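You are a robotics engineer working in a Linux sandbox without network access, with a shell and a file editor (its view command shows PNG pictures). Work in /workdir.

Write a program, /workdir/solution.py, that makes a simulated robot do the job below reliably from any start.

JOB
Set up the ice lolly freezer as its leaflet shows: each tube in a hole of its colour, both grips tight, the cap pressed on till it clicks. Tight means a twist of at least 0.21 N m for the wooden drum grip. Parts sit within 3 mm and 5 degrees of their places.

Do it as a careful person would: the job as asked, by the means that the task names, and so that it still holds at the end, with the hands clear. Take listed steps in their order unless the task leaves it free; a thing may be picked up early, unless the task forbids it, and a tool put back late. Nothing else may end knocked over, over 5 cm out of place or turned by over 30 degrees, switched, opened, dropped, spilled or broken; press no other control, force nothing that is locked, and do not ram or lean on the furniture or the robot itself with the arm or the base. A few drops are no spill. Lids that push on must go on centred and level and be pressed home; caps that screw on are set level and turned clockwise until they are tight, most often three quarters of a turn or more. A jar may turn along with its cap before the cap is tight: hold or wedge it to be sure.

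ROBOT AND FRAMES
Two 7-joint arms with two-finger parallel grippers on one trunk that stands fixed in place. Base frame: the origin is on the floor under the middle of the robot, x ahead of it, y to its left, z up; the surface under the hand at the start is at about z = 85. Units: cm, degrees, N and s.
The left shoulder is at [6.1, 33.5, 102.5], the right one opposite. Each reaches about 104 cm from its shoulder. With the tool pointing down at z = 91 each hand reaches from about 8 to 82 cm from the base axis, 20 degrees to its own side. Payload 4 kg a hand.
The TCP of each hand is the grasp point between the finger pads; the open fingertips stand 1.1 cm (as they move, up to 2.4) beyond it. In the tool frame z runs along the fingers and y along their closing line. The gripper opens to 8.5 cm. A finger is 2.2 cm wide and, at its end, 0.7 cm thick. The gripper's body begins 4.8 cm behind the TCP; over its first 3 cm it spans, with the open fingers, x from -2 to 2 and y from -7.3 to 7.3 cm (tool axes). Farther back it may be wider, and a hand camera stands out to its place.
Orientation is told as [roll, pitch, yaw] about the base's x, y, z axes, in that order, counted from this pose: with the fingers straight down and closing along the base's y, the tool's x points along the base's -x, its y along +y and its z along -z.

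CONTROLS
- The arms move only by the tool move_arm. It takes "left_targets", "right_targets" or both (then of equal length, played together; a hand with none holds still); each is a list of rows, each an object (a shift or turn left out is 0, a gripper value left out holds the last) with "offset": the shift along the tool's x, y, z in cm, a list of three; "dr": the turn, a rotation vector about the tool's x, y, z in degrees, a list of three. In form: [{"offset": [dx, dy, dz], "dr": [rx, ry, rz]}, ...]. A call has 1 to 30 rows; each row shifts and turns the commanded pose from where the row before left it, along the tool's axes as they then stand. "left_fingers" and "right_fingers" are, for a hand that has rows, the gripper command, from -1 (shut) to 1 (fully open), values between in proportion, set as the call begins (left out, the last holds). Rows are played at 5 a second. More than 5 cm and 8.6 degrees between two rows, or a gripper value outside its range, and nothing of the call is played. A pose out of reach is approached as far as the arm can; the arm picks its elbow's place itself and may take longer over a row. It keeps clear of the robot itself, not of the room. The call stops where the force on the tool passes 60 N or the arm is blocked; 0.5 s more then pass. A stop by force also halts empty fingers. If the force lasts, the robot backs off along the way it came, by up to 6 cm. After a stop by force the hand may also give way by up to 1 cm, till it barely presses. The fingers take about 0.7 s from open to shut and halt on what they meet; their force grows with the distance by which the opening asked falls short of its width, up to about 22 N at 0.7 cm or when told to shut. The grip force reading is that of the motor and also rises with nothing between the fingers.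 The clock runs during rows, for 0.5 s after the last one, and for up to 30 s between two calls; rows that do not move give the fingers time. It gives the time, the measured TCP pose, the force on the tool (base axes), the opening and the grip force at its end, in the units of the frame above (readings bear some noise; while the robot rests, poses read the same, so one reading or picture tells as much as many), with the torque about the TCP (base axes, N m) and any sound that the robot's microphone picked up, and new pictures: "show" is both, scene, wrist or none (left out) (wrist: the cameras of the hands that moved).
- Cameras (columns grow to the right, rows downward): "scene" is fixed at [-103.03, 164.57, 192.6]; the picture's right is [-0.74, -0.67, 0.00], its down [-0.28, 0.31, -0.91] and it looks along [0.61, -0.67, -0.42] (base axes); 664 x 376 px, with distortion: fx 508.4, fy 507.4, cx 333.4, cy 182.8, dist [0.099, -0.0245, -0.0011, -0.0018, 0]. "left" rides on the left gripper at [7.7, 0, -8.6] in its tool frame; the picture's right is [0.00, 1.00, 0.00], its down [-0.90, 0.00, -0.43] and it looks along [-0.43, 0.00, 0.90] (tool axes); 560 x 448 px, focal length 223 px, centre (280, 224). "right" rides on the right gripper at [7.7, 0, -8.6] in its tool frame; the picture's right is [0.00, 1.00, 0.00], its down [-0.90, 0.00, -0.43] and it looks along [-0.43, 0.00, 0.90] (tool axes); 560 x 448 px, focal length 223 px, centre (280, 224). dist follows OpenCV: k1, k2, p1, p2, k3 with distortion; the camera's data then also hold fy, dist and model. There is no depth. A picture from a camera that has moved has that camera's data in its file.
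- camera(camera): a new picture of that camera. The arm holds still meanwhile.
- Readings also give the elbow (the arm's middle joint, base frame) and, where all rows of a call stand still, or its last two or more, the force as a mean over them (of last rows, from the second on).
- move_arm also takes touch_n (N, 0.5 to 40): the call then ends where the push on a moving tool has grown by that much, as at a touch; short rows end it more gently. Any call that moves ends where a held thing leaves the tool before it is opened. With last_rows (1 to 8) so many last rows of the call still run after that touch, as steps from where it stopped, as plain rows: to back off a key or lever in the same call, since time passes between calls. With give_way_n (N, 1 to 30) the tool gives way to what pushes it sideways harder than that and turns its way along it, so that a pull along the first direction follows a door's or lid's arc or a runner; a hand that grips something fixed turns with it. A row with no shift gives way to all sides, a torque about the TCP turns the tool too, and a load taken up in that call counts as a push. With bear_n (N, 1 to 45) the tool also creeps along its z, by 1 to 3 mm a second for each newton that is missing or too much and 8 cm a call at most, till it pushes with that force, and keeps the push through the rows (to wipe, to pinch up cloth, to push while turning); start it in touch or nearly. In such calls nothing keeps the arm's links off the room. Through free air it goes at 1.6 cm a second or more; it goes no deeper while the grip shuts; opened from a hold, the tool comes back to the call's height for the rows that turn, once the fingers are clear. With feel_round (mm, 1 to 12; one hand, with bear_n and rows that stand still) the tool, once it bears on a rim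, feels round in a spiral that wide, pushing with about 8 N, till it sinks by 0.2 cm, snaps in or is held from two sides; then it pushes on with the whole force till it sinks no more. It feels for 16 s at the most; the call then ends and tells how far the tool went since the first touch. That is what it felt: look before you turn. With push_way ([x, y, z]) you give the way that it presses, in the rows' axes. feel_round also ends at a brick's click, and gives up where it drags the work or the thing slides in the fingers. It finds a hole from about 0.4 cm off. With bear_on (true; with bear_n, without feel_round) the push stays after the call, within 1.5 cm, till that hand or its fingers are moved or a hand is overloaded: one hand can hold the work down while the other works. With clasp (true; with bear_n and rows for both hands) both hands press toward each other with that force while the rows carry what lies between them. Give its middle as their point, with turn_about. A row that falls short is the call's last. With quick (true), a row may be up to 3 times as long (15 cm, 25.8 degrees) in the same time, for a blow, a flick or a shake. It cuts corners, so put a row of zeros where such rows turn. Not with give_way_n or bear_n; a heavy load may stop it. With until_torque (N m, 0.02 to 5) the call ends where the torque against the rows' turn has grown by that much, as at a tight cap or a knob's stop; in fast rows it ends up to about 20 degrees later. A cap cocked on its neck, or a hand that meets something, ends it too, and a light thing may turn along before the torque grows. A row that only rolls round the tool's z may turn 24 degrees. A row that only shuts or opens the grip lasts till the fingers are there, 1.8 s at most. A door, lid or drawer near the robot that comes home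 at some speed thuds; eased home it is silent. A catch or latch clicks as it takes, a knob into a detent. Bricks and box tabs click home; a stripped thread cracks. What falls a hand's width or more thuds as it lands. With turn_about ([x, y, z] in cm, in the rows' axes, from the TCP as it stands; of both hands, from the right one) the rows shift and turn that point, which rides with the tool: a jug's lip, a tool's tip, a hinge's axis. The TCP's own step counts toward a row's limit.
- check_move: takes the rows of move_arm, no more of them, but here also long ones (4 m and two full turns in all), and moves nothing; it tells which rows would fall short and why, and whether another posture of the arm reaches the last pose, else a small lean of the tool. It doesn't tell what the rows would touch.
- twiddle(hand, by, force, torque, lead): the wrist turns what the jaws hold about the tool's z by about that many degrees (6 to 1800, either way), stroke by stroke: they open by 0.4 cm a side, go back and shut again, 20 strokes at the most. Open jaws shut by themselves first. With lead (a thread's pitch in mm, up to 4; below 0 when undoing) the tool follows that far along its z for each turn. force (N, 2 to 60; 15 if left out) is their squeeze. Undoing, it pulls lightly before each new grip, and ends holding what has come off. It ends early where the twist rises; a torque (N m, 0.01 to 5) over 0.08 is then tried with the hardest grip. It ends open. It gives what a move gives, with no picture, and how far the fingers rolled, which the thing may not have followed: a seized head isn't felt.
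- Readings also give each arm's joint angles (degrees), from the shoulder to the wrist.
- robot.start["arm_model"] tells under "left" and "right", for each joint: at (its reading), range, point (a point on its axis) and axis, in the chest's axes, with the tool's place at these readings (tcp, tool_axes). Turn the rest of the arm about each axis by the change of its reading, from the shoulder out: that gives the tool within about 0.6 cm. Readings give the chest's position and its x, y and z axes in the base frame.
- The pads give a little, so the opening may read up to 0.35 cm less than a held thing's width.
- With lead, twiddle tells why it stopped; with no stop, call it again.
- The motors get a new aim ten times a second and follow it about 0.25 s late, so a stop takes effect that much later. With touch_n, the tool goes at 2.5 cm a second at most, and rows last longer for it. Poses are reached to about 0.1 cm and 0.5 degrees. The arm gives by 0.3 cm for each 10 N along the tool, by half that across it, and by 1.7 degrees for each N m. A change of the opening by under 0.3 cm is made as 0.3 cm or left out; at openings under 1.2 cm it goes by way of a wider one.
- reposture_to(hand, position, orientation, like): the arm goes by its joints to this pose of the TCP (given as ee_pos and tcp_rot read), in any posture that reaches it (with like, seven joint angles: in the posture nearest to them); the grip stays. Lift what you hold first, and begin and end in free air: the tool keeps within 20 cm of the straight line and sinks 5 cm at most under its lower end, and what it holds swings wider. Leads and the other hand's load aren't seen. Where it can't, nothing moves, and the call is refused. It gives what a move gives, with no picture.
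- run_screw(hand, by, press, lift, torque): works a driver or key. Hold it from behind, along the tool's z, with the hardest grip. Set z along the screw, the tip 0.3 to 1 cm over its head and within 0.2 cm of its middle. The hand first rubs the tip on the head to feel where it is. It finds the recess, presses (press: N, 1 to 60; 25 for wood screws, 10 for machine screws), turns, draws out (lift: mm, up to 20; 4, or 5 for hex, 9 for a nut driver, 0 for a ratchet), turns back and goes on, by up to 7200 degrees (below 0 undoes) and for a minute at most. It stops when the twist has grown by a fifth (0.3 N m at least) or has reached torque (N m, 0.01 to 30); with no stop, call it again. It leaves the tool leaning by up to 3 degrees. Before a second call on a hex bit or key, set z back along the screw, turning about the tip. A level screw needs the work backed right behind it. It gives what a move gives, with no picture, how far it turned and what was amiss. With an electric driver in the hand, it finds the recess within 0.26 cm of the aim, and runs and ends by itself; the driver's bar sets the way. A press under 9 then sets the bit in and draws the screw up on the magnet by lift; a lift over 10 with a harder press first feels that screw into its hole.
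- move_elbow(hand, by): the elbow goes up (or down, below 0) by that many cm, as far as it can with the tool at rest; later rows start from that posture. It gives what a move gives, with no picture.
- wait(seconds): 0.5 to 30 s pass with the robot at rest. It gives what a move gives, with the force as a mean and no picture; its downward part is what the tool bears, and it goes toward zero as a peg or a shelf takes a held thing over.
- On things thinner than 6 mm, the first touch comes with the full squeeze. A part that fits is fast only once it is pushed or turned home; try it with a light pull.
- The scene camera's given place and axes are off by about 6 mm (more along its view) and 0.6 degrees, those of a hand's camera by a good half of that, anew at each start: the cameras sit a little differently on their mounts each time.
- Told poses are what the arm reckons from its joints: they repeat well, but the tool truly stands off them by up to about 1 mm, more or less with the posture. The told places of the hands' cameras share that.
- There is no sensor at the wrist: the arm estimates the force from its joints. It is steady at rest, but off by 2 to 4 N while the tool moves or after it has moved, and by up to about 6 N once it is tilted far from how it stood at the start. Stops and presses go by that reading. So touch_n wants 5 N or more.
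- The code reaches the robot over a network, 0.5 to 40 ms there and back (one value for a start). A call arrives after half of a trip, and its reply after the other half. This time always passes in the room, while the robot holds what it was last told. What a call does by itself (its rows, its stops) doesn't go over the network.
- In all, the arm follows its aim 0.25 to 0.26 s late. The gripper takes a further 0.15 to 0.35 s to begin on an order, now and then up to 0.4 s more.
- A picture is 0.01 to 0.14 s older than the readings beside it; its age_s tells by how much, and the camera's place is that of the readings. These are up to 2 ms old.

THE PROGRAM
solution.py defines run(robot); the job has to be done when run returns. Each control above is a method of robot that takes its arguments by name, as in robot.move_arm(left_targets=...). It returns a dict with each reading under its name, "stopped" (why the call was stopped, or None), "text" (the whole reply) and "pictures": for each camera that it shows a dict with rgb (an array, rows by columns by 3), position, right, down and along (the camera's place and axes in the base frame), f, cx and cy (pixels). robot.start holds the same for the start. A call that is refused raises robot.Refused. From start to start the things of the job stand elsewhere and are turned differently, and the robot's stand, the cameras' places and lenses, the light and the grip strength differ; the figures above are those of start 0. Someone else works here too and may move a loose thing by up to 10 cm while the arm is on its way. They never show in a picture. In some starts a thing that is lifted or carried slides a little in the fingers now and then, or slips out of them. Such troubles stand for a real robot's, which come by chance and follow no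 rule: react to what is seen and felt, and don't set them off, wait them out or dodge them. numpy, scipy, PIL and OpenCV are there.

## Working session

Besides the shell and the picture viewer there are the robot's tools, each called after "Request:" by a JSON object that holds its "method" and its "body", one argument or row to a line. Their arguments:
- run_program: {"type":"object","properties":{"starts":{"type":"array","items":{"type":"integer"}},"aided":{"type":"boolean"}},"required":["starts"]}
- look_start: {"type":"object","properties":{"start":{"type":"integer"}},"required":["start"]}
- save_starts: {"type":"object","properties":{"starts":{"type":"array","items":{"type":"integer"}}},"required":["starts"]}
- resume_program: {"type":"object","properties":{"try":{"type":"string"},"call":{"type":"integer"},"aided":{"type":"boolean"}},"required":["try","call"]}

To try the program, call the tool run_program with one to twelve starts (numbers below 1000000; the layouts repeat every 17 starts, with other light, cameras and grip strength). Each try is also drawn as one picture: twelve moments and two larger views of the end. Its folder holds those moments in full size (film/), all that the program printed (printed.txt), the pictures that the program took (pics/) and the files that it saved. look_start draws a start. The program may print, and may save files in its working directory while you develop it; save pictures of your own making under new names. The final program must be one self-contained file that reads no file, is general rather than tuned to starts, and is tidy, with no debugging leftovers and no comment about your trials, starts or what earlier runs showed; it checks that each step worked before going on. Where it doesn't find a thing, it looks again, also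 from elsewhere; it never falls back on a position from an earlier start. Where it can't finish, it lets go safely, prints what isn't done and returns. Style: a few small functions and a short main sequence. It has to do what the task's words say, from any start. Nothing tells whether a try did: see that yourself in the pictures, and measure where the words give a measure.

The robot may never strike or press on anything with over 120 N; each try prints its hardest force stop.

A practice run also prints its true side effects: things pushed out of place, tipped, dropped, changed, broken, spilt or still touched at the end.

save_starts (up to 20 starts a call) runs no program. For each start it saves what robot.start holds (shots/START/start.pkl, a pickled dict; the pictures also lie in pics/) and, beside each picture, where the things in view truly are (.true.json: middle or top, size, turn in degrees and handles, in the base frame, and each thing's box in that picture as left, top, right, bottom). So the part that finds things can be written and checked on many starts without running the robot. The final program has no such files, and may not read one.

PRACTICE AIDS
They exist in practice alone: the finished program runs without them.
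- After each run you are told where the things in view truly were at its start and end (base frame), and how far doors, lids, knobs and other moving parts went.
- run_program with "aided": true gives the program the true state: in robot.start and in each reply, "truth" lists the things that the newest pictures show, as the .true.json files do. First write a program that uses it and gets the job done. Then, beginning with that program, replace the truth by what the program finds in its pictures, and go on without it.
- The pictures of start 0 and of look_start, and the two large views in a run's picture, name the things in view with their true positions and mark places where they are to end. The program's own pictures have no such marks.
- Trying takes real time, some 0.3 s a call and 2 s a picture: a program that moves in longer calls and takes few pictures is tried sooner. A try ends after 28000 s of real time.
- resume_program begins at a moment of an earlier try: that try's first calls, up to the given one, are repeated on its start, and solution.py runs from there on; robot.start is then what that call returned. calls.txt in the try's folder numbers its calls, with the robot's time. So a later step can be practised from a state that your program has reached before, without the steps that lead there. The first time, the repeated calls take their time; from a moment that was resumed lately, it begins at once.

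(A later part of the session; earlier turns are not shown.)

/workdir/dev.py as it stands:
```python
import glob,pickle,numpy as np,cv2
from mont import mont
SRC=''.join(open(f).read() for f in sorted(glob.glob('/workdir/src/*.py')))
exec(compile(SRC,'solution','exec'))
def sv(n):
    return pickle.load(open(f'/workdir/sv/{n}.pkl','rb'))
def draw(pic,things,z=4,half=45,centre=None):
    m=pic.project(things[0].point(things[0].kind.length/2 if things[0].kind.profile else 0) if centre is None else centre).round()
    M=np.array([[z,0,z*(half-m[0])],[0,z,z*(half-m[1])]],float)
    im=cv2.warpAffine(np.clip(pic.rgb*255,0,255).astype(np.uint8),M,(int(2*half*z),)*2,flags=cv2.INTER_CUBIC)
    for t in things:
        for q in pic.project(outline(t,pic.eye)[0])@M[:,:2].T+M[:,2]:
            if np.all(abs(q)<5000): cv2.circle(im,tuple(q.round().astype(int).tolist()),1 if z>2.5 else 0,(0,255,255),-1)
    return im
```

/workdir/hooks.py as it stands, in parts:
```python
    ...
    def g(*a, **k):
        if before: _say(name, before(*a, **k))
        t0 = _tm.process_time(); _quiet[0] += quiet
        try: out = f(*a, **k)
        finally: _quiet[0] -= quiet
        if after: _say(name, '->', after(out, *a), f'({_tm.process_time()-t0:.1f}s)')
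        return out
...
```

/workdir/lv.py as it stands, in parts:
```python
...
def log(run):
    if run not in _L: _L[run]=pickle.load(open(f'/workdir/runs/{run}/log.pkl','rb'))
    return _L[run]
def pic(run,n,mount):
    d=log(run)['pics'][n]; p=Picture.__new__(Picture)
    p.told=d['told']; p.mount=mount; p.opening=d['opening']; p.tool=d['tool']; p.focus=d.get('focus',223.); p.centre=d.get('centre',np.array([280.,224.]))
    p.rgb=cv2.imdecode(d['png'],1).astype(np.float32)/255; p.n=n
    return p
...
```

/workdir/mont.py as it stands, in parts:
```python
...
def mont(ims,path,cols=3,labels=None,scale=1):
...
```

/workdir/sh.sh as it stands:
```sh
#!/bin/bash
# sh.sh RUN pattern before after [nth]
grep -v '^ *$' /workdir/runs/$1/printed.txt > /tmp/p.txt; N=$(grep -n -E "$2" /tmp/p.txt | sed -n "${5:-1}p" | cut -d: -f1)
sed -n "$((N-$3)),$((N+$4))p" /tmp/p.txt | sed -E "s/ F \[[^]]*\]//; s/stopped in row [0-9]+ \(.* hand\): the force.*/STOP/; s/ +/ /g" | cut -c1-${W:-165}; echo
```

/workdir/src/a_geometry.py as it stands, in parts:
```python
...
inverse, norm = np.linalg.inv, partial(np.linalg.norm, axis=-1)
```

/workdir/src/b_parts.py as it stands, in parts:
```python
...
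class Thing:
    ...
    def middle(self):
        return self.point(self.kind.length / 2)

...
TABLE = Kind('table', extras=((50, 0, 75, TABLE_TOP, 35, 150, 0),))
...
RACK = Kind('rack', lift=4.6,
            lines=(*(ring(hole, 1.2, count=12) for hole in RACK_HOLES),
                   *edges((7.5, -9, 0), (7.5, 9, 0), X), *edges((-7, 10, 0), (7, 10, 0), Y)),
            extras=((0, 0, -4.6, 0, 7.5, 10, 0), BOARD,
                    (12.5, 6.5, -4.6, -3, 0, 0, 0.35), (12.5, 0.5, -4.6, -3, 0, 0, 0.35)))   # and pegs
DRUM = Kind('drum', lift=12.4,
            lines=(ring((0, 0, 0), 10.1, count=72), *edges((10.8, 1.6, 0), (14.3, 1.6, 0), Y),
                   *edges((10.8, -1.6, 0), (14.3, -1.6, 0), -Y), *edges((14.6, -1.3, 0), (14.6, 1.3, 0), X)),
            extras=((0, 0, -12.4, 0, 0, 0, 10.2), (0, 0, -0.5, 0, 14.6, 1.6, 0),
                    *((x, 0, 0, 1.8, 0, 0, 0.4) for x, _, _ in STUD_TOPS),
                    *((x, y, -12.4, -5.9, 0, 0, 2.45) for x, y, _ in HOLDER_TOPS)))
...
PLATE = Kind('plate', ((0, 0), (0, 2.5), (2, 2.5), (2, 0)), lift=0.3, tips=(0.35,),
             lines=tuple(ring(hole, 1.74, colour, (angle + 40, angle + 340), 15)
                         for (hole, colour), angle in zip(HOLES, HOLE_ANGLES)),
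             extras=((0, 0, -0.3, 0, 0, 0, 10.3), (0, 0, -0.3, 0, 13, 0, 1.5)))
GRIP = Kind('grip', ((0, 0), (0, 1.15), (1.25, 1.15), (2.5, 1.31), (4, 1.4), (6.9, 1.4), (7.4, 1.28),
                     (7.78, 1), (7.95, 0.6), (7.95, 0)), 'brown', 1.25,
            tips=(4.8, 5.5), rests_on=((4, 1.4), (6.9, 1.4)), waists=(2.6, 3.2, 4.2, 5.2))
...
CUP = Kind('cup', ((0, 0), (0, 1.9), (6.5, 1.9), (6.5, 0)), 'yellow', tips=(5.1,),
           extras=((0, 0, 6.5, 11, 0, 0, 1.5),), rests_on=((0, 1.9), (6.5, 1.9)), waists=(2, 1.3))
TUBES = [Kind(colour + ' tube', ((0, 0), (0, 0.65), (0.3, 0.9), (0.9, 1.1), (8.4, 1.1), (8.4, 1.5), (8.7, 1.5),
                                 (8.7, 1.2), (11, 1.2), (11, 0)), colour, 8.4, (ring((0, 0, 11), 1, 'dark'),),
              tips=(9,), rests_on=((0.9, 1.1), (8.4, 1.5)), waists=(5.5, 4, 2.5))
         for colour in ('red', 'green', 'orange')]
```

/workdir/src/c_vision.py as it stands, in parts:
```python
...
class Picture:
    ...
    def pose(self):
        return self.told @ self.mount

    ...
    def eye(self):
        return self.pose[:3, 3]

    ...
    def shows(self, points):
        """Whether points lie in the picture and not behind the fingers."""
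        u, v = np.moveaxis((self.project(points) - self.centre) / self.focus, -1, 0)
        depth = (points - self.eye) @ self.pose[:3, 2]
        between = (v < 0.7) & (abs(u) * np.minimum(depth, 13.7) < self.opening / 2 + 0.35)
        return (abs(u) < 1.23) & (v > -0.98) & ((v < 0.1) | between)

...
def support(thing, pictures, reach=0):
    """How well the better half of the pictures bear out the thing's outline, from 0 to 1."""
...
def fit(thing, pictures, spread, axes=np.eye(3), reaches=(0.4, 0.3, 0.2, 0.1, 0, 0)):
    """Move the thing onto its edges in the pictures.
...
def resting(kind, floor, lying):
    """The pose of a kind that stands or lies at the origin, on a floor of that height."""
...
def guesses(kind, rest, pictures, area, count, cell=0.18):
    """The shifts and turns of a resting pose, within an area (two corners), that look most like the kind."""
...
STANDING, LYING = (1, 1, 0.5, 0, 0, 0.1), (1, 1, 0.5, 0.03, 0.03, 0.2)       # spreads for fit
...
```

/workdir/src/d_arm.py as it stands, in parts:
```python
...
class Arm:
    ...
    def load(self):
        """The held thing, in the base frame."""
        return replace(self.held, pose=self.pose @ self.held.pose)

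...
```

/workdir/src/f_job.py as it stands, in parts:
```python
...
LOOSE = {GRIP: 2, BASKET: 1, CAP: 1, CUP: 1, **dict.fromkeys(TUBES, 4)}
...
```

```bash
cd /workdir; cat > tr.sh <<'E'
#!/bin/bash
for d in /workdir/runs/$1_start*; do echo "== ${d##*start}: $(grep -E "^Trouble|REFUSED|Error|Not done|set up|make_room|set_aside" $d/printed.txt | sed -E 's/^Trouble: (the )?//; s/^\[[0-9]+\] //' | cut -c1-60 | uniq -c | sed -E 's/^ +1 //; s/^ +//' | head -${2:-12} | tr '\n' ';')"; done
E
chmod +x tr.sh; ./tr.sh 020 22; ./sh.sh 020_start49 "^Trouble" 24 2
```

```text
== 46: The freezer is set up.;
== 48: The freezer is set up.;
== 49: 3 grip is not where it was;grip is not in its place;set_aside grip;grip does not go in;set_aside grip;grip does not go in;set_aside grip;grip does not go in;set_aside grip;grip does not go in;set_aside grip;grip does not go in;set_aside grip;Not done: the far grip, tightening the far grip, the near gr;
== 50: basket has left the fingers;basket is not in its place;red tube has left the fingers;red tube is not in its place;orange tube has left the fingers;orange tube is not in its place;orange tube has left the fingers;orange tube is not in its place;The freezer is set up.;
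== 57: grip is not where it was;grip is not in its place;make_room ;next part is not in sight and in reach;grip is not in its place;make_room ;next part is not in sight and in reach;grip is not in its place;make_room ;next part is not in sight and in reach;grip is not in its place;3 make_room ;next part is not in sight and in reach;grip is not in its place;make_room ;next part is not in sight and in reach;grip is not in its place;make_room ;next part is not in sight and in reach;grip is not in its place;Not done: the near grip, tightening the near grip, the baske;
== 58: The freezer is set up.;
== 59: make_room ;next part is not in sight and in reach;orange tube is not in its place;make_room ;next part is not in sight and in reach;orange tube is not in its place;make_room ;next part is not in sight and in reach;orange tube is not in its place;orange tube is not where it was;orange tube is not in its place;make_room ;next part is not in sight and in reach;orange tube is not in its place;make_room ;next part is not in sight and in reach;orange tube is not in its place;orange tube is not where it was;orange tube is not in its place;Not done: one orange tube, the cup;
== 60: The freezer is set up.;
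[285] fit#19 plate [45.62 22.78 99.62] ax[-0. 0. 1.] s0.81 moved [ 0.13 -0.05 0.02] [0. 0. 0.] pics [41]
[285] fit#20 stud [45.55 35.83 99.96] ax[-0. 0. 1.] s0.42 moved [-0.03 0.05 0. ] [0. 0. 0.] pics [41]
[285] sight -> 0.42 [-13.05 -0.03 1.4 ] (0.2s)
[285] install ======== grip
[285] plan -> right grip [57.35 3.04 87.36] ax[ 0.12 0.99 -0.05] s0.49 lean 105.0 foot [-2.51 0. 0.88] spin 180 (0.9s)
[286] l move_e 0 [ 45.55 28.2 107.39] w 8.5 q [ 38 14 41 88 -9 82 -86]
[290] l move_a 13 [ 34.94 55.9 120.08] w 8.5 q [ -7 9 40 70 -6 103 45]
[291] r move_e 0 [ 35.16 -56.08 120.16] w 8.5 q [ -8 10 39 69 -6 103 46]
[296] r move_a 20 [ 56.84 -1.47 101.2 ] w 8.5 q [ 33 36 12 63 -18 76 64]
[298] r move_a 1 {'right_fingers': -0.12188235294117644} [ 56.83 -1.35 101.23] w 3.74 q [ 33 36 12 63 -18 76 64]
[299] fit#21 grip [57.4 3.06 87.22] ax[ 0.12 0.99 -0.05] s0.59 moved [ 0.05 0.01 -0.14] [-0. 0. 0.2] pics [42]
[301] r move_a 5 [57.1 0.5 92.7] w 3.74 q [ 34 41 10 70 -19 64 64]
[301] fit#22 grip [57.41 3.06 87.08] ax[ 0.12 0.99 -0.04] s0.53 moved [ 0.01 -0. -0.14] [ 0.2 -0. -0. ] pics [42, 43]
[304] r move_a 9 {'touch_n': 8} [57.2 1.38 88.62] w 3.74 q [ 33 44 9 72 -20 59 66]
[305] r move_a 1 {'right_fingers': -1.0} [57.2 1.38 88.65] w 2.76 q [ 33 44 9 72 -20 59 66]
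[307] r move_a 7 [ 56.93 -1.39 100.88] w 2.2 q [ 32 36 11 63 -18 75 64]
[309] r move_a 7 [ 38.07 -2.45 118.13] w 2.2 q [ 12 3 2 101 -55 74 96]
[310] check_hold #23 grip lean 105.1 foot [-2.53 0. 0.87] -> lean 105.1 foot [-2.53 0. 0.87] s0.12 (0.4s)
[310] plan -> left grip [ 38.11 -0.12 118.01] ax[0. 0.79 0.61] s0.00 lean 0.0 foot [-0. 0. 7.2] spin -90 (0.3s)
[311] l move_e 0 [ 34.97 55.86 120.09] w 8.5 q [ -7 9 40 70 -5 103 45]
[314] l move_a 13 [ 37.98 12.13 127.5 ] w 8.5 q [ 12 1 19 86 -53 98 2]
[316] l move_a 1 {'left_fingers': -0.08235294117647063} [ 38. 12.17 127.48] w 3.92 q [ 12 1 19 86 -53 98 2]
[317] fit#24 grip [ 38.1 -0.03 117.89] ax[0. 0.79 0.62] s0.07 moved [-0.01 0.09 -0.12] [ 0.5 0.1 -0.1] pics [45]
[318] l move_a 1 [ 38.01 12.38 127.65] w 3.92 q [ 12 1 19 86 -53 98 2]
Trouble: the grip is not where it was
[318] r move_a 1 [ 37.9 -2.24 118.13] w 2.2 q [ 13 3 2 101 -55 74 96]
[319] check_hold #25 grip lean 105.1 foot [-2.53 0. 0.87] -> lean 105.1 foot [-2.53 0. 0.87] s0.09 (0.4s)
```

```bash
cd /workdir; export OMP_NUM_THREADS=1; python lv.py z=2 half=110 020_start49 22:1 23 24 25; ./sh.sh 020_start49 "grip does not go in" 12 0 | cut -c1-170
```

```text
[328] set_aside grip
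[331] l move_a 13 [ 34.98 56. 119.91] w 3.92 q [ -7 10 41 70 -7 103 46]
[334] r move_a 8 [57.19 1.53 99.67] w 2.2 q [ 34 39 10 61 -18 74 61]
[334] check_hold #29 grip lean 105.1 foot [-2.53 0. 0.87] -> lean 105.1 foot [-2.53 0. 0.87] s0.01 (0.5s)
[336] r move_a 3 [57.2 1.32 97.12] w 2.2 q [ 33 40 10 64 -18 70 62]
[339] r move_a 11 {'touch_n': 6} [57.24 1.35 95.7 ] w 2.2 q [ 33 40 9 66 -18 68 63]
[340] r move_a 13 {'touch_n': 6} [57.18 1.32 95.4 ] w 2.2 q [ 33 40 9 67 -18 67 63] STOP
[340] lower -> short 6.75 aside [-0.03 -0.06] (0.0s)
[357] r move_a 2 {'bear_n': 7, 'feel_round': 4} [57.2 1.21 95.12] w 2.2 q [ 33 40 8 67 -17 66 62] the right tool went since the first touch: [0.0, -0.13, -0.31]
[358] r move_a 12 {'touch_n': 6} [57.13 1.27 95.1 ] w 2.2 q [ 32 40 8 67 -17 66 62] STOP
[358] lower -> short 6.45 aside [-0.08 -0.11] (0.0s)
[359] r move_a 3 [56.93 1.28 99.65] w 2.2 q [ 32 39 7 61 -16 74 61]
Trouble: the grip does not go in
```

View /workdir/v/a.png

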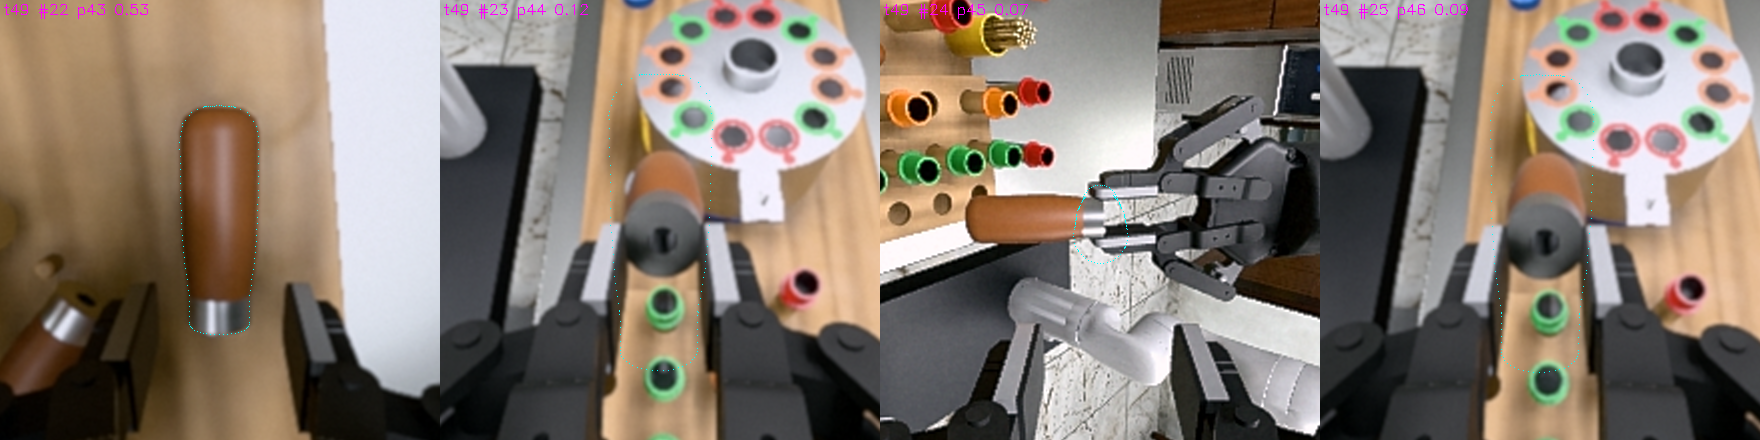

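```bash
cd /workdir; export OMP_NUM_THREADS=1; ./sh.sh 020_start57 "grip is not where" 9 0; grep -E "^ +grip" runs/020_start57/printed.txt | head -12; grep -E "plan ->" runs/020_start57/printed.txt | head -8 | cut -c1-150; echo; ./sh.sh 020_start59 "make_room" 4 0;  grep -E "^ +orange" runs/020_start59/printed.txt | head -16
```

```text
[303] plan -> right grip [ 47.9 -17.11 87.22] ax[-0.95 -0.31 -0.01] s0.59 lean -90.0 foot [2.6 0. 1.3] spin 0 (1.2s)
[308] l move_a 13 [ 34.84 55.96 120.12] w 8.5 q [-56 10 -22 68 3 103 35]
[308] r move_e 0 [ 34.85 -55.88 119.96] w 8.5 q [ -8 9 39 70 -6 103 45]
[312] r move_a 13 [ 49.14 -16.7 101.06] w 8.5 q [36 23 22 86 -9 73 5]
[314] r move_a 1 {'right_fingers': -0.12188235294117644} [ 49.14 -16.69 101.09] w 3.78 q [36 23 22 86 -9 73 5]
[315] fit#21 grip [ 47.85 -17.11 87.18] ax[-0.95 -0.3 -0.01] s0.66 moved [-0.05 0. -0.03] [ 0.1 -0.2 -0.2] pics [42]
[317] r move_a 5 [ 48.96 -16.72 92.42] w 3.78 q [ 34 28 20 96 -11 58 7]
[317] fit#22 grip [ 47.84 -17.11 87.17] ax[-0.95 -0.3 -0.01] s0.34 moved [-0. -0. -0.01] [ 0. -0.1 -0.1] pics [42, 43]
[319] r move_a 5 [ 49. -16.74 101.05] w 3.78 q [35 22 21 86 -8 72 5]
Trouble: the grip is not where it was

        grip [52.72 34.39 88.59] ax[0. 0. 1.] s0.34
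        grip [52.72 34.39 88.59] ax[0. 0. 1.] s0.34
        grip [ 47.9  -17.11  87.22] ax[-0.95 -0.31 -0.01] s0.59
        grip [56.26 -8.93 87.14] ax[ 0.86  0.52 -0.04] s0.49
        grip [ 47.9  -17.11  87.22] ax[-0.95 -0.31 -0.01] s0.59
        grip [56.26 -8.93 87.14] ax[ 0.86  0.52 -0.04] s0.49
        grip [56.26 -8.93 87.14] ax[ 0.86  0.52 -0.04] s0.49
        grip [56.24 -8.94 87.15] ax[ 0.85  0.52 -0.04] s0.52
        grip [ 43.01 -16.85  87.24] ax[-0.97 -0.26 -0.01] s0.23
        grip [ 43.01 -16.85  87.24] ax[-0.97 -0.26 -0.01] s0.23
        grip [ 43.02 -16.85  87.2 ] ax[-0.96 -0.26  0.  ] s0.26
        grip [ 43.02 -16.85  87.2 ] ax[-0.96 -0.26  0.  ] s0.26
[116] plan -> left plate [45.52 36.05 87.13] ax[0. 0. 1.] s0.65 lean 0.0 foot [-0.   0.   2.5] spin 180 (0.1s)
[303] plan -> right grip [ 47.9  -17.11  87.22] ax[-0.95 -0.31 -0.01] s0.59 lean -90.0 foot [2.6 0.  1.3] spin 0 (1.2s)
[440] plan -> right grip [56.24 -8.94 87.15] ax[ 0.85  0.52 -0.04] s0.52 lean 90.0 foot [-2.6  0.   1.3] spin 180 (0.7s)
[464] plan -> left grip [ 38.07   0.   117.92] ax[-0.01  0.69  0.72] s0.00 lean 0.0 foot [-0.   0.   7.2] spin -90 (0.3s)
[639] plan -> None (0.0s)
[767] plan -> None (0.0s)
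[904] plan -> None (0.0s)
[1038] plan -> None (1.8s)

[1170] install -> orange tube [47.51 10.07 95.74] ax[ 0. -0. 1.] s0.88 (2.6s)
[1170] STEP 19 set_tube True in 66
[1170] install ======== orange tube
[1170] plan -> None (0.0s)
[1170] make_room 

        orange tube [ 33.21 -37.04  86.38] ax[ 0.45 -0.89  0.04] s0.36
        orange tube [ 39.28 -33.14  90.5 ] ax[0. 0. 1.] s0.35
        orange tube [ 33.21 -37.04  86.38] ax[ 0.45 -0.89  0.04] s0.36
        orange tube [ 39.28 -33.14  90.5 ] ax[0. 0. 1.] s0.35
        orange tube [ 37.93 -12.58  91.3 ] ax[0. 0. 1.] s0.35
        orange tube [ 39.93 -28.86  91.3 ] ax[0. 0. 1.] s0.25
        orange tube [46.49 10.05 91.3 ] ax[0. 0. 1.] s0.32
        orange tube [46.49 10.05 91.3 ] ax[0. 0. 1.] s0.32
        orange tube [46.46 10.95 91.3 ] ax[0. 0. 1.] s0.31
        orange tube [46.46 10.95 91.3 ] ax[0. 0. 1.] s0.31
        orange tube [ 57.41 -42.79  86.46] ax[ 1.   -0.09  0.01] s0.30
```

```bash
cd /workdir; export OMP_NUM_THREADS=1; cat > t14.py <<'E'
from lv import *
def u8(p): return np.clip(p.rgb*255,0,255).astype(np.uint8)
r='020_start57'; L=log(r)['pics']; I=np.eye(4)
rs=[i for i,p in enumerate(L) if p['side']=='right' and i>43]
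a=[u8(pic(r,n,I)) for n in (42,43,rs[4])]
r='020_start59'; L=log(r)['pics']; rs=[i for i,p in enumerate(L) if p['side']=='right'][7:13]
a+=[u8(pic(r,n,I)) for n in (rs[1],rs[2],rs[4])]
mont(a,'/workdir/v/a.png',cols=3)
E
python t14.py
```

```text
(no output)
```

View /workdir/v/a.png

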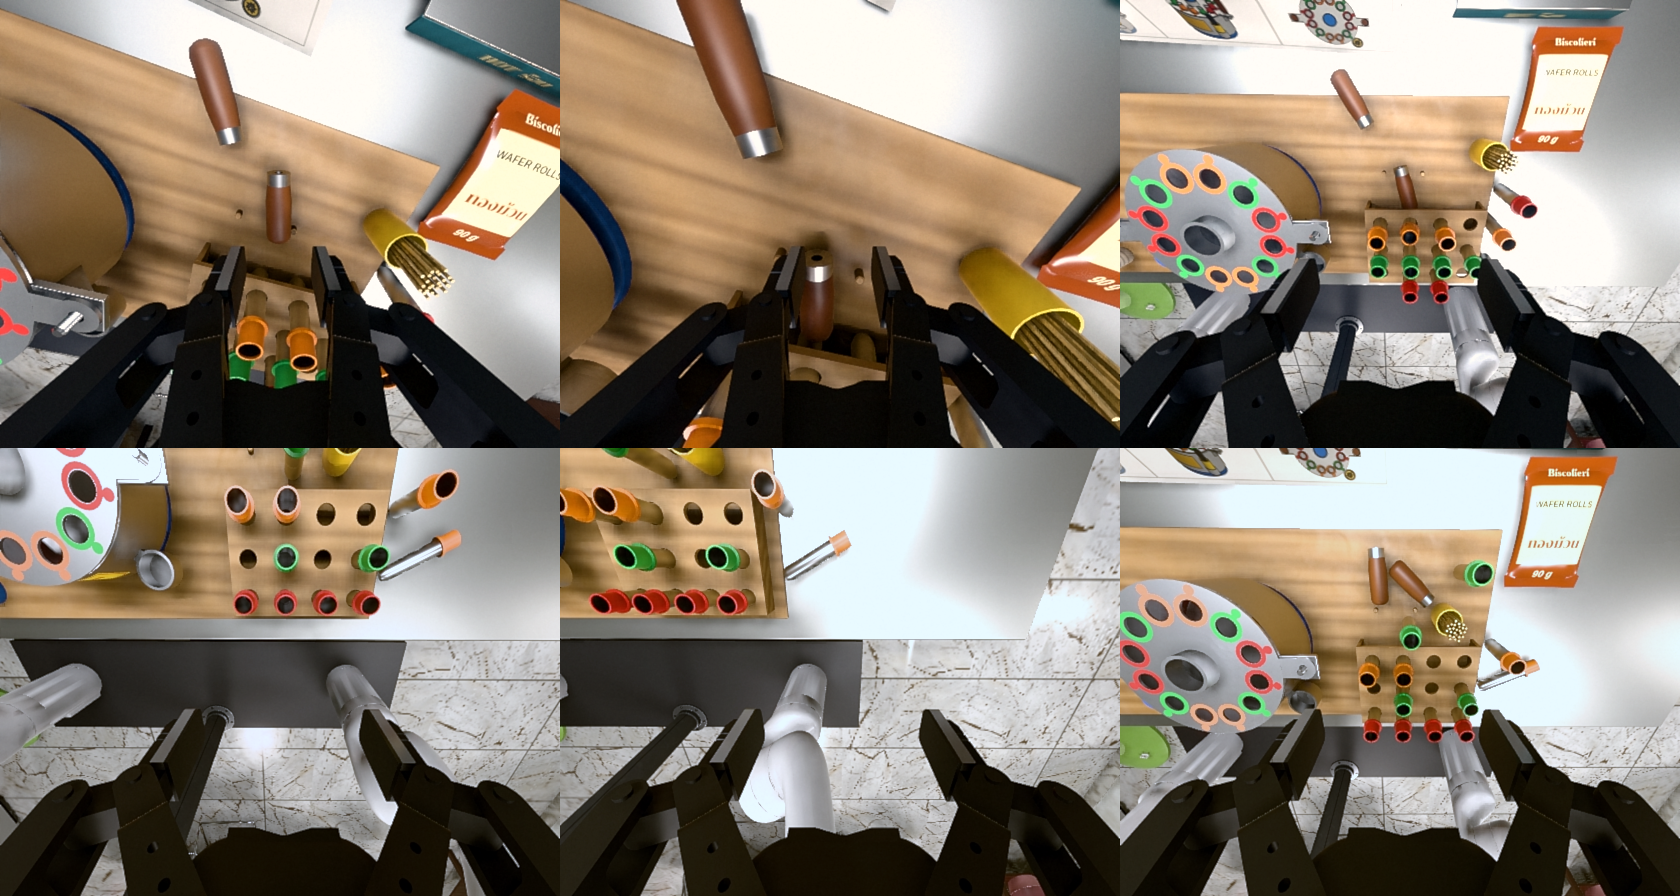

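```bash
cd /workdir; export OMP_NUM_THREADS=1; cat > t15.py <<'E'
from lv import *
np.set_printoptions(precision=2,suppress=True,linewidth=200)
r='020_start59'; L=log(r)['pics']; st=pickle.load(open(f'runs/{r}/steps.pkl','rb')); m=st[2]['arms'][1][0]
rs=[i for i,p in enumerate(L) if p['side']=='right' and abs(p['told'][2,3]-124)<2 and p['opening']>8]
ims=[]
for grp in (rs[-36:-30],rs[-30:-24],rs[-12:-6]):
    P=[pic(r,n,m) for n in grp]; print(grp)
    t=Thing(TUBES[2],pose((38,-17.5,85.8))); f=fit(t,P,STANDING)
    print(f.middle,round(f.score,2),np.array([support(f,[p]) for p in P]),round(support(t,P,0.3),2))
    h=fit(replace(t,sunk=8.4),P,STANDING); print(' head',h.middle,round(h.score,2),np.array([support(h,[p]) for p in P]))
    G=guesses(TUBES[2],resting(TUBES[2],85.8,False),P,[(10,-55),(68,24)],60)
    print(' rank',[(i,round(float(g.score),3)) for i,g in enumerate(G) if norm((g.middle-t.middle)[:2])<1],[round(float(g.score),3) for g in G[:15]])
    ims+=[draw(p,[f],z=4,half=32) for p in P if p.shows(f.middle[None])[0]]
mont(ims,'/workdir/v/a.png',cols=6)
E
python t15.py
```

```text
[132, 133, 134, 135, 136, 137]
[ 37.93 -17.47  91.34] 0.27 [0.19 0.38 0.2  0.11 0.25 0.14] 0.39
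 head [ 37.85 -17.54  91.31] 0.31 [0.15 0.58 0.15 0.08 0.21 0.13]
 rank [(1, 0.343)] [0.378, 0.343, 0.335, 0.317, 0.306, 0.262, 0.255, 0.254, 0.249, 0.23, 0.229, 0.226, 0.222, 0.22, 0.216]
[152, 153, 154, 155, 156, 157]
[ 38.01 -17.54  91.25] 0.26 [0.14 0.3  0.2  0.14 0.28 0.14] 0.38
 head [ 37.88 -17.59  91.3 ] 0.3 [0.12 0.47 0.14 0.11 0.28 0.15]
 rank [(2, 0.299)] [0.36, 0.325, 0.299, 0.294, 0.289, 0.253, 0.25, 0.241, 0.241, 0.236, 0.235, 0.229, 0.221, 0.215, 0.206]
[198, 199, 200, 201, 202, 203]
[ 37.88 -17.5   91.26] 0.31 [0.17 0.49 0.18 0.13 0.26 0.15] 0.4
 head [ 37.86 -17.56  91.24] 0.41 [0.18 0.6  0.19 0.   0.22 0.  ]
 rank [(0, 0.375)] [0.375, 0.368, 0.317, 0.303, 0.277, 0.264, 0.248, 0.247, 0.23, 0.229, 0.214, 0.206, 0.205, 0.199, 0.195]
```

View /workdir/v/a.png

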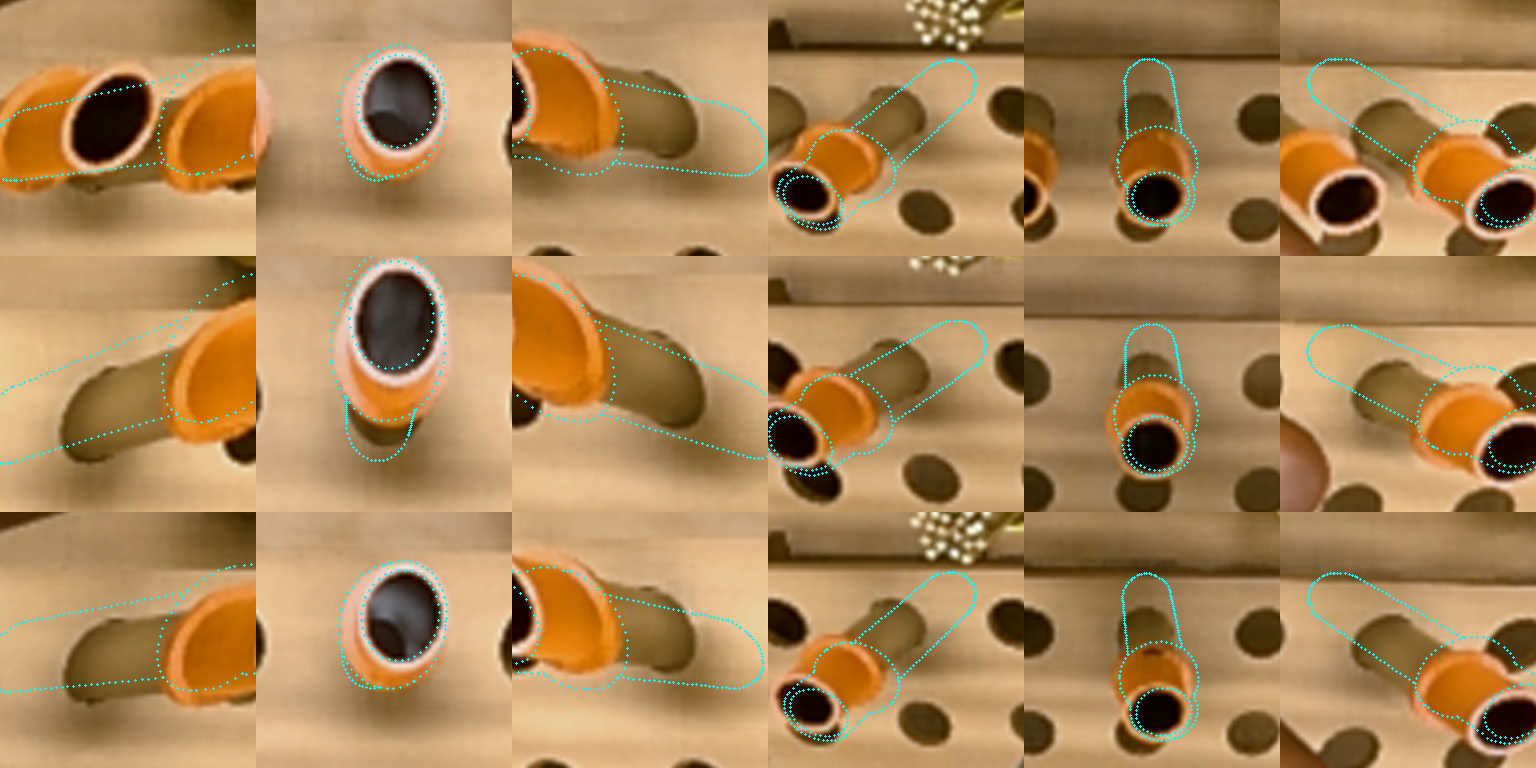

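```bash
cd /workdir; ls runs/020_start59/pics | head -5; f=$(ls runs/020_start59/pics/*right*.json | sed -n 10p); cat $f | tr -d ' \n' | cut -c1-600; echo; grep -l dist runs/02*/pics/*_{left,right}.json 2>/dev/null | wc -l; grep -h "^\[[0-9]*\] calibrate" runs/020*/printed.txt | cut -c1-130; ./sh.sh 020_start59 "^\[1[0-9][0-9]\] calibrate" 16 0 | grep fit
```

```text
000_left.json
000_left.png
000_right.json
000_right.png
000_scene.json
{"position":[38.87,6.04,129.48],"right":[0.7692,-0.639,0.0003],"down":[-0.5979,-0.7195,0.3534],"along":[-0.2256,-0.2721,-0.9355],"f":222.9,"cx":280.0,"cy":224.0,"age_s":0.026}

0
[91] calibrate -> [ 0.37 -0.04  0.78] [-0.03  0.62 -0.1 ] plate [40.49 50.94 87.11] ax[0. 0. 1.] s0.84 (1.1s)
[180] calibrate -> [0.03 0.51 0.22] [-0.16  0.37 -0.17] plate [35.48 23.   99.64] ax[-0. -0.  1.] s0.78 (1.0s)
[94] calibrate -> [-0.2   0.02  0.22] [-0.23  0.38  0.24] plate [50.46 45.98 87.1 ] ax[0. 0. 1.] s0.83 (1.2s)
[183] calibrate -> [ 0.02 -0.2  -0.13] [ 0.14 -0.07 -0.06] plate [46.73 14.02 99.63] ax[-0. -0.  1.] s0.79 (1.0s)
[86] calibrate -> [-0.24  0.46 -0.61] [-0.03  0.29 -0.41] plate [50.57 50.87 87.11] ax[0. 0. 1.] s0.80 (1.2s)
[178] calibrate -> [ 0.17  0.42 -0.43] [ 0.02  0.03 -0.45] plate [45.6  22.89 99.66] ax[-0.  0.  1.] s0.75 (1.1s)
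[94] calibrate -> [-0.14 -0.09  0.06] [ 0.05 -0.08  0.31] plate [40.21 59.46 87.16] ax[0. 0. 1.] s0.78 (1.2s)
[195] calibrate -> [ 0.29 -0.29 -0.43] [ 0.05 -0.13 -0.13] plate [35.53 28.04 99.6 ] ax[-0.  0.  1.] s0.76 (1.1s)
[93] calibrate -> [ 0.13  0.48 -0.68] [-0.7   0.06 -0.29] plate [45.52 36.05 87.13] ax[0. 0. 1.] s0.78 (1.1s)
[191] calibrate -> [0.06 0.14 0.22] [-0.42  0.24 -0.17] plate [40.6   7.91 99.66] ax[ 0. -0.  1.] s0.82 (1.2s)
[93] calibrate -> [ 0.08 -0.65 -0.27] [-0.28 -0.55  0.42] plate [40.49 46.07 87.1 ] ax[0. 0. 1.] s0.83 (1.1s)
[189] calibrate -> [ 0.11 -0.18 -0.55] [0.07 0.18 0.7 ] plate [35.36 18.25 99.53] ax[ 0. -0.  1.] s0.81 (1.2s)
[89] calibrate -> [0.23 0.17 0.33] [-0.07  0.35  0.26] plate [45.48 36.01 87.13] ax[0. 0. 1.] s0.75 (1.1s)
[187] calibrate -> [-0.1  -0.02 -0.04] [-0.28 -0.35  0.68] plate [40.4   8.07 99.61] ax[ 0. -0.  1.] s0.75 (1.1s)
[91] calibrate -> [-0.03  0.23  0.17] [-0.28  0.22 -0.48] plate [40.45 56.03 87.13] ax[0. 0. 1.] s0.84 (1.1s)
[187] calibrate -> [-0.05  0.1   0.56] [-0.27 -0.    0.03] plate [35.29 27.98 99.62] ax[ 0. -0.  1.] s0.77 (1.2s)
[163] fit#13 plate [40.44 8.11 99.62] ax[ 0. -0. 1.] s0.66 moved [-0.12 -0.01 0.01] [ 0. -0. -0.] pics [22, 23]
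[167] fit#14 plate [40.4 8.1 99.59] ax[ 0. -0. 1.] s0.77 moved [-0.03 -0.01 -0.03] [0. 0. 0.] pics [22, 23, 24]
[171] fit#15 plate [40.41 8.07 99.62] ax[ 0. -0. 1.] s0.76 moved [ 0.01 -0.02 0.03] [-0. 0. -0.3] pics [22, 23, 24, 25]
[178] fit#16 plate [40.4 8.08 99.61] ax[ 0. -0. 1.] s0.74 moved [-0.02 0.01 -0.01] [-0. -0. -0.3] pics [22, 23, 24, 25, 26]
[183] fit#17 plate [40.4 8.07 99.61] ax[ 0. -0. 1.] s0.74 moved [-0. -0.01 0. ] [ 0. -0. -0.2] pics [22, 23, 24, 25, 26, 27]
[187] fit#18 plate [40.4 8.07 99.61] ax[ 0. -0. 1.] s0.75 moved [ 0. -0. -0.] [-0. 0. -0.1] pics [22, 23, 24, 25, 26, 27, 28]
```

```bash
cd /workdir; export OMP_NUM_THREADS=1; cat > t16.py <<'E'
from lv import *
np.set_printoptions(precision=2,suppress=True,linewidth=200)
K={k.name:k for k in [*LOOSE, DRUM, PLATE, RACK, TABLE]}
def M(m): return f"{m[:3,3]} {Rotation.from_matrix(m[:3,:3]).as_rotvec(degrees=True)}"
for r in sys.argv[1:]:
    L=log(r)['pics']; st=pickle.load(open(f'runs/{r}/steps.pkl','rb'))[2]; m=st['arms'][1][0].copy()
    rs=[i for i,p in enumerate(L) if p['side']=='right'][:13]
    C=[pic(r,n,m) for n in rs[:7]]; S=[pic(r,n,m) for n in rs[7:]]
    T=[Thing(K[k],p.copy(),s) for k,p,s,u in st['things']]
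    plate=next(t for t in T if t.kind is PLATE); tubes=[t for t in T if t.kind in TUBES+[GRIP,CUP] and t.middle[1]<24]
    def sc(): 
        v=np.array([fit(t,S,LYING if t.lying else STANDING).score for t in tubes]); return f'{v.min():.2f} {v.mean():.2f}'
    print(r[-2:],M(m),sc(),end=' | ')
    for _ in range(3): plate=fit(plate,C+S,STANDING+(0.3,0.3,0.4,0.006,0.006,0.006),reaches=(0.3,0.2,0.1,0,0))
    print(M(m),sc(),f'plate {plate.score:.2f}',np.array([support(plate,[p]) for p in C+S]))
E
python t16.py 020_start59 020_start46 020_start48 020_start49 > o1 & python t16.py 020_start50 020_start57 020_start58 020_start60 018_start43 > o2; wait; cat o1 o2
```

```text
59 [-0.1  -0.02 -0.04] [-0.28 -0.35  0.68] 0.36 0.41 | [-0.15  0.02 -0.02] [-0.19  0.21 -0.25] 0.44 0.58 plate 0.78 [0.58 0.71 0.78 0.65 0.6  0.59 0.78 0.65 0.   0.   0.   0.76 0.85]
46 [0.03 0.51 0.22] [-0.16  0.37 -0.17] 0.35 0.56 | [0.06 0.55 0.23] [-0.07  0.19  0.03] 0.36 0.59 plate 0.79 [0.76 0.8  0.77 0.72 0.77 0.74 0.77 0.82 0.   0.   0.   0.   0.79]
48 [ 0.02 -0.2  -0.13] [ 0.14 -0.07 -0.06] 0.44 0.52 | [-0.03 -0.17 -0.13] [0.2  0.01 0.03] 0.43 0.52 plate 0.79 [0.73 0.83 0.79 0.71 0.76 0.68 0.78 0.   0.   0.   0.   0.75 0.81]
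49 [ 0.17  0.42 -0.43] [ 0.02  0.03 -0.45] 0.35 0.44 | [ 0.2   0.43 -0.44] [ 0.02 -0.16 -0.16] 0.37 0.50 plate 0.78 [0.68 0.83 0.69 0.66 0.69 0.63 0.8  0.   0.   0.   0.   0.   0.8 ]
50 [ 0.29 -0.29 -0.43] [ 0.05 -0.13 -0.13] 0.37 0.56 | [ 0.24 -0.28 -0.42] [ 0.08 -0.11  0.04] 0.38 0.57 plate 0.76 [0.74 0.76 0.77 0.71 0.72 0.75 0.75 0.75 0.   0.   0.   0.   0.  ]
57 [0.06 0.14 0.22] [-0.42  0.24 -0.17] 0.44 0.53 | [0.11 0.14 0.22] [-0.42  0.04  0.  ] 0.50 0.58 plate 0.83 [0.82 0.85 0.82 0.79 0.8  0.75 0.78 0.77 0.   0.   0.   0.78 0.87]
58 [ 0.11 -0.18 -0.55] [0.07 0.18 0.7 ] 0.38 0.47 | [ 0.13 -0.17 -0.56] [0.08 0.38 0.18] 0.47 0.57 plate 0.80 [0.78 0.82 0.77 0.7  0.74 0.73 0.84 0.76 0.   0.   0.   0.   0.8 ]
60 [-0.05  0.1   0.56] [-0.27 -0.    0.03] 0.36 0.53 | [-0.03  0.1   0.56] [-0.27 -0.13  0.2 ] 0.40 0.58 plate 0.77 [0.76 0.79 0.75 0.7  0.73 0.71 0.79 0.76 0.   0.   0.   0.   0.  ]
43 [-0.14 -0.03  0.53] [-0.08 -0.03 -0.26] 0.48 0.57 | [-0.11 -0.03  0.52] [-0.08 -0.01 -0.43] 0.53 0.61 plate 0.80 [0.75 0.79 0.79 0.78 0.8  0.76 0.78 0.81 0.   0.   0.   0.   0.  ]
```

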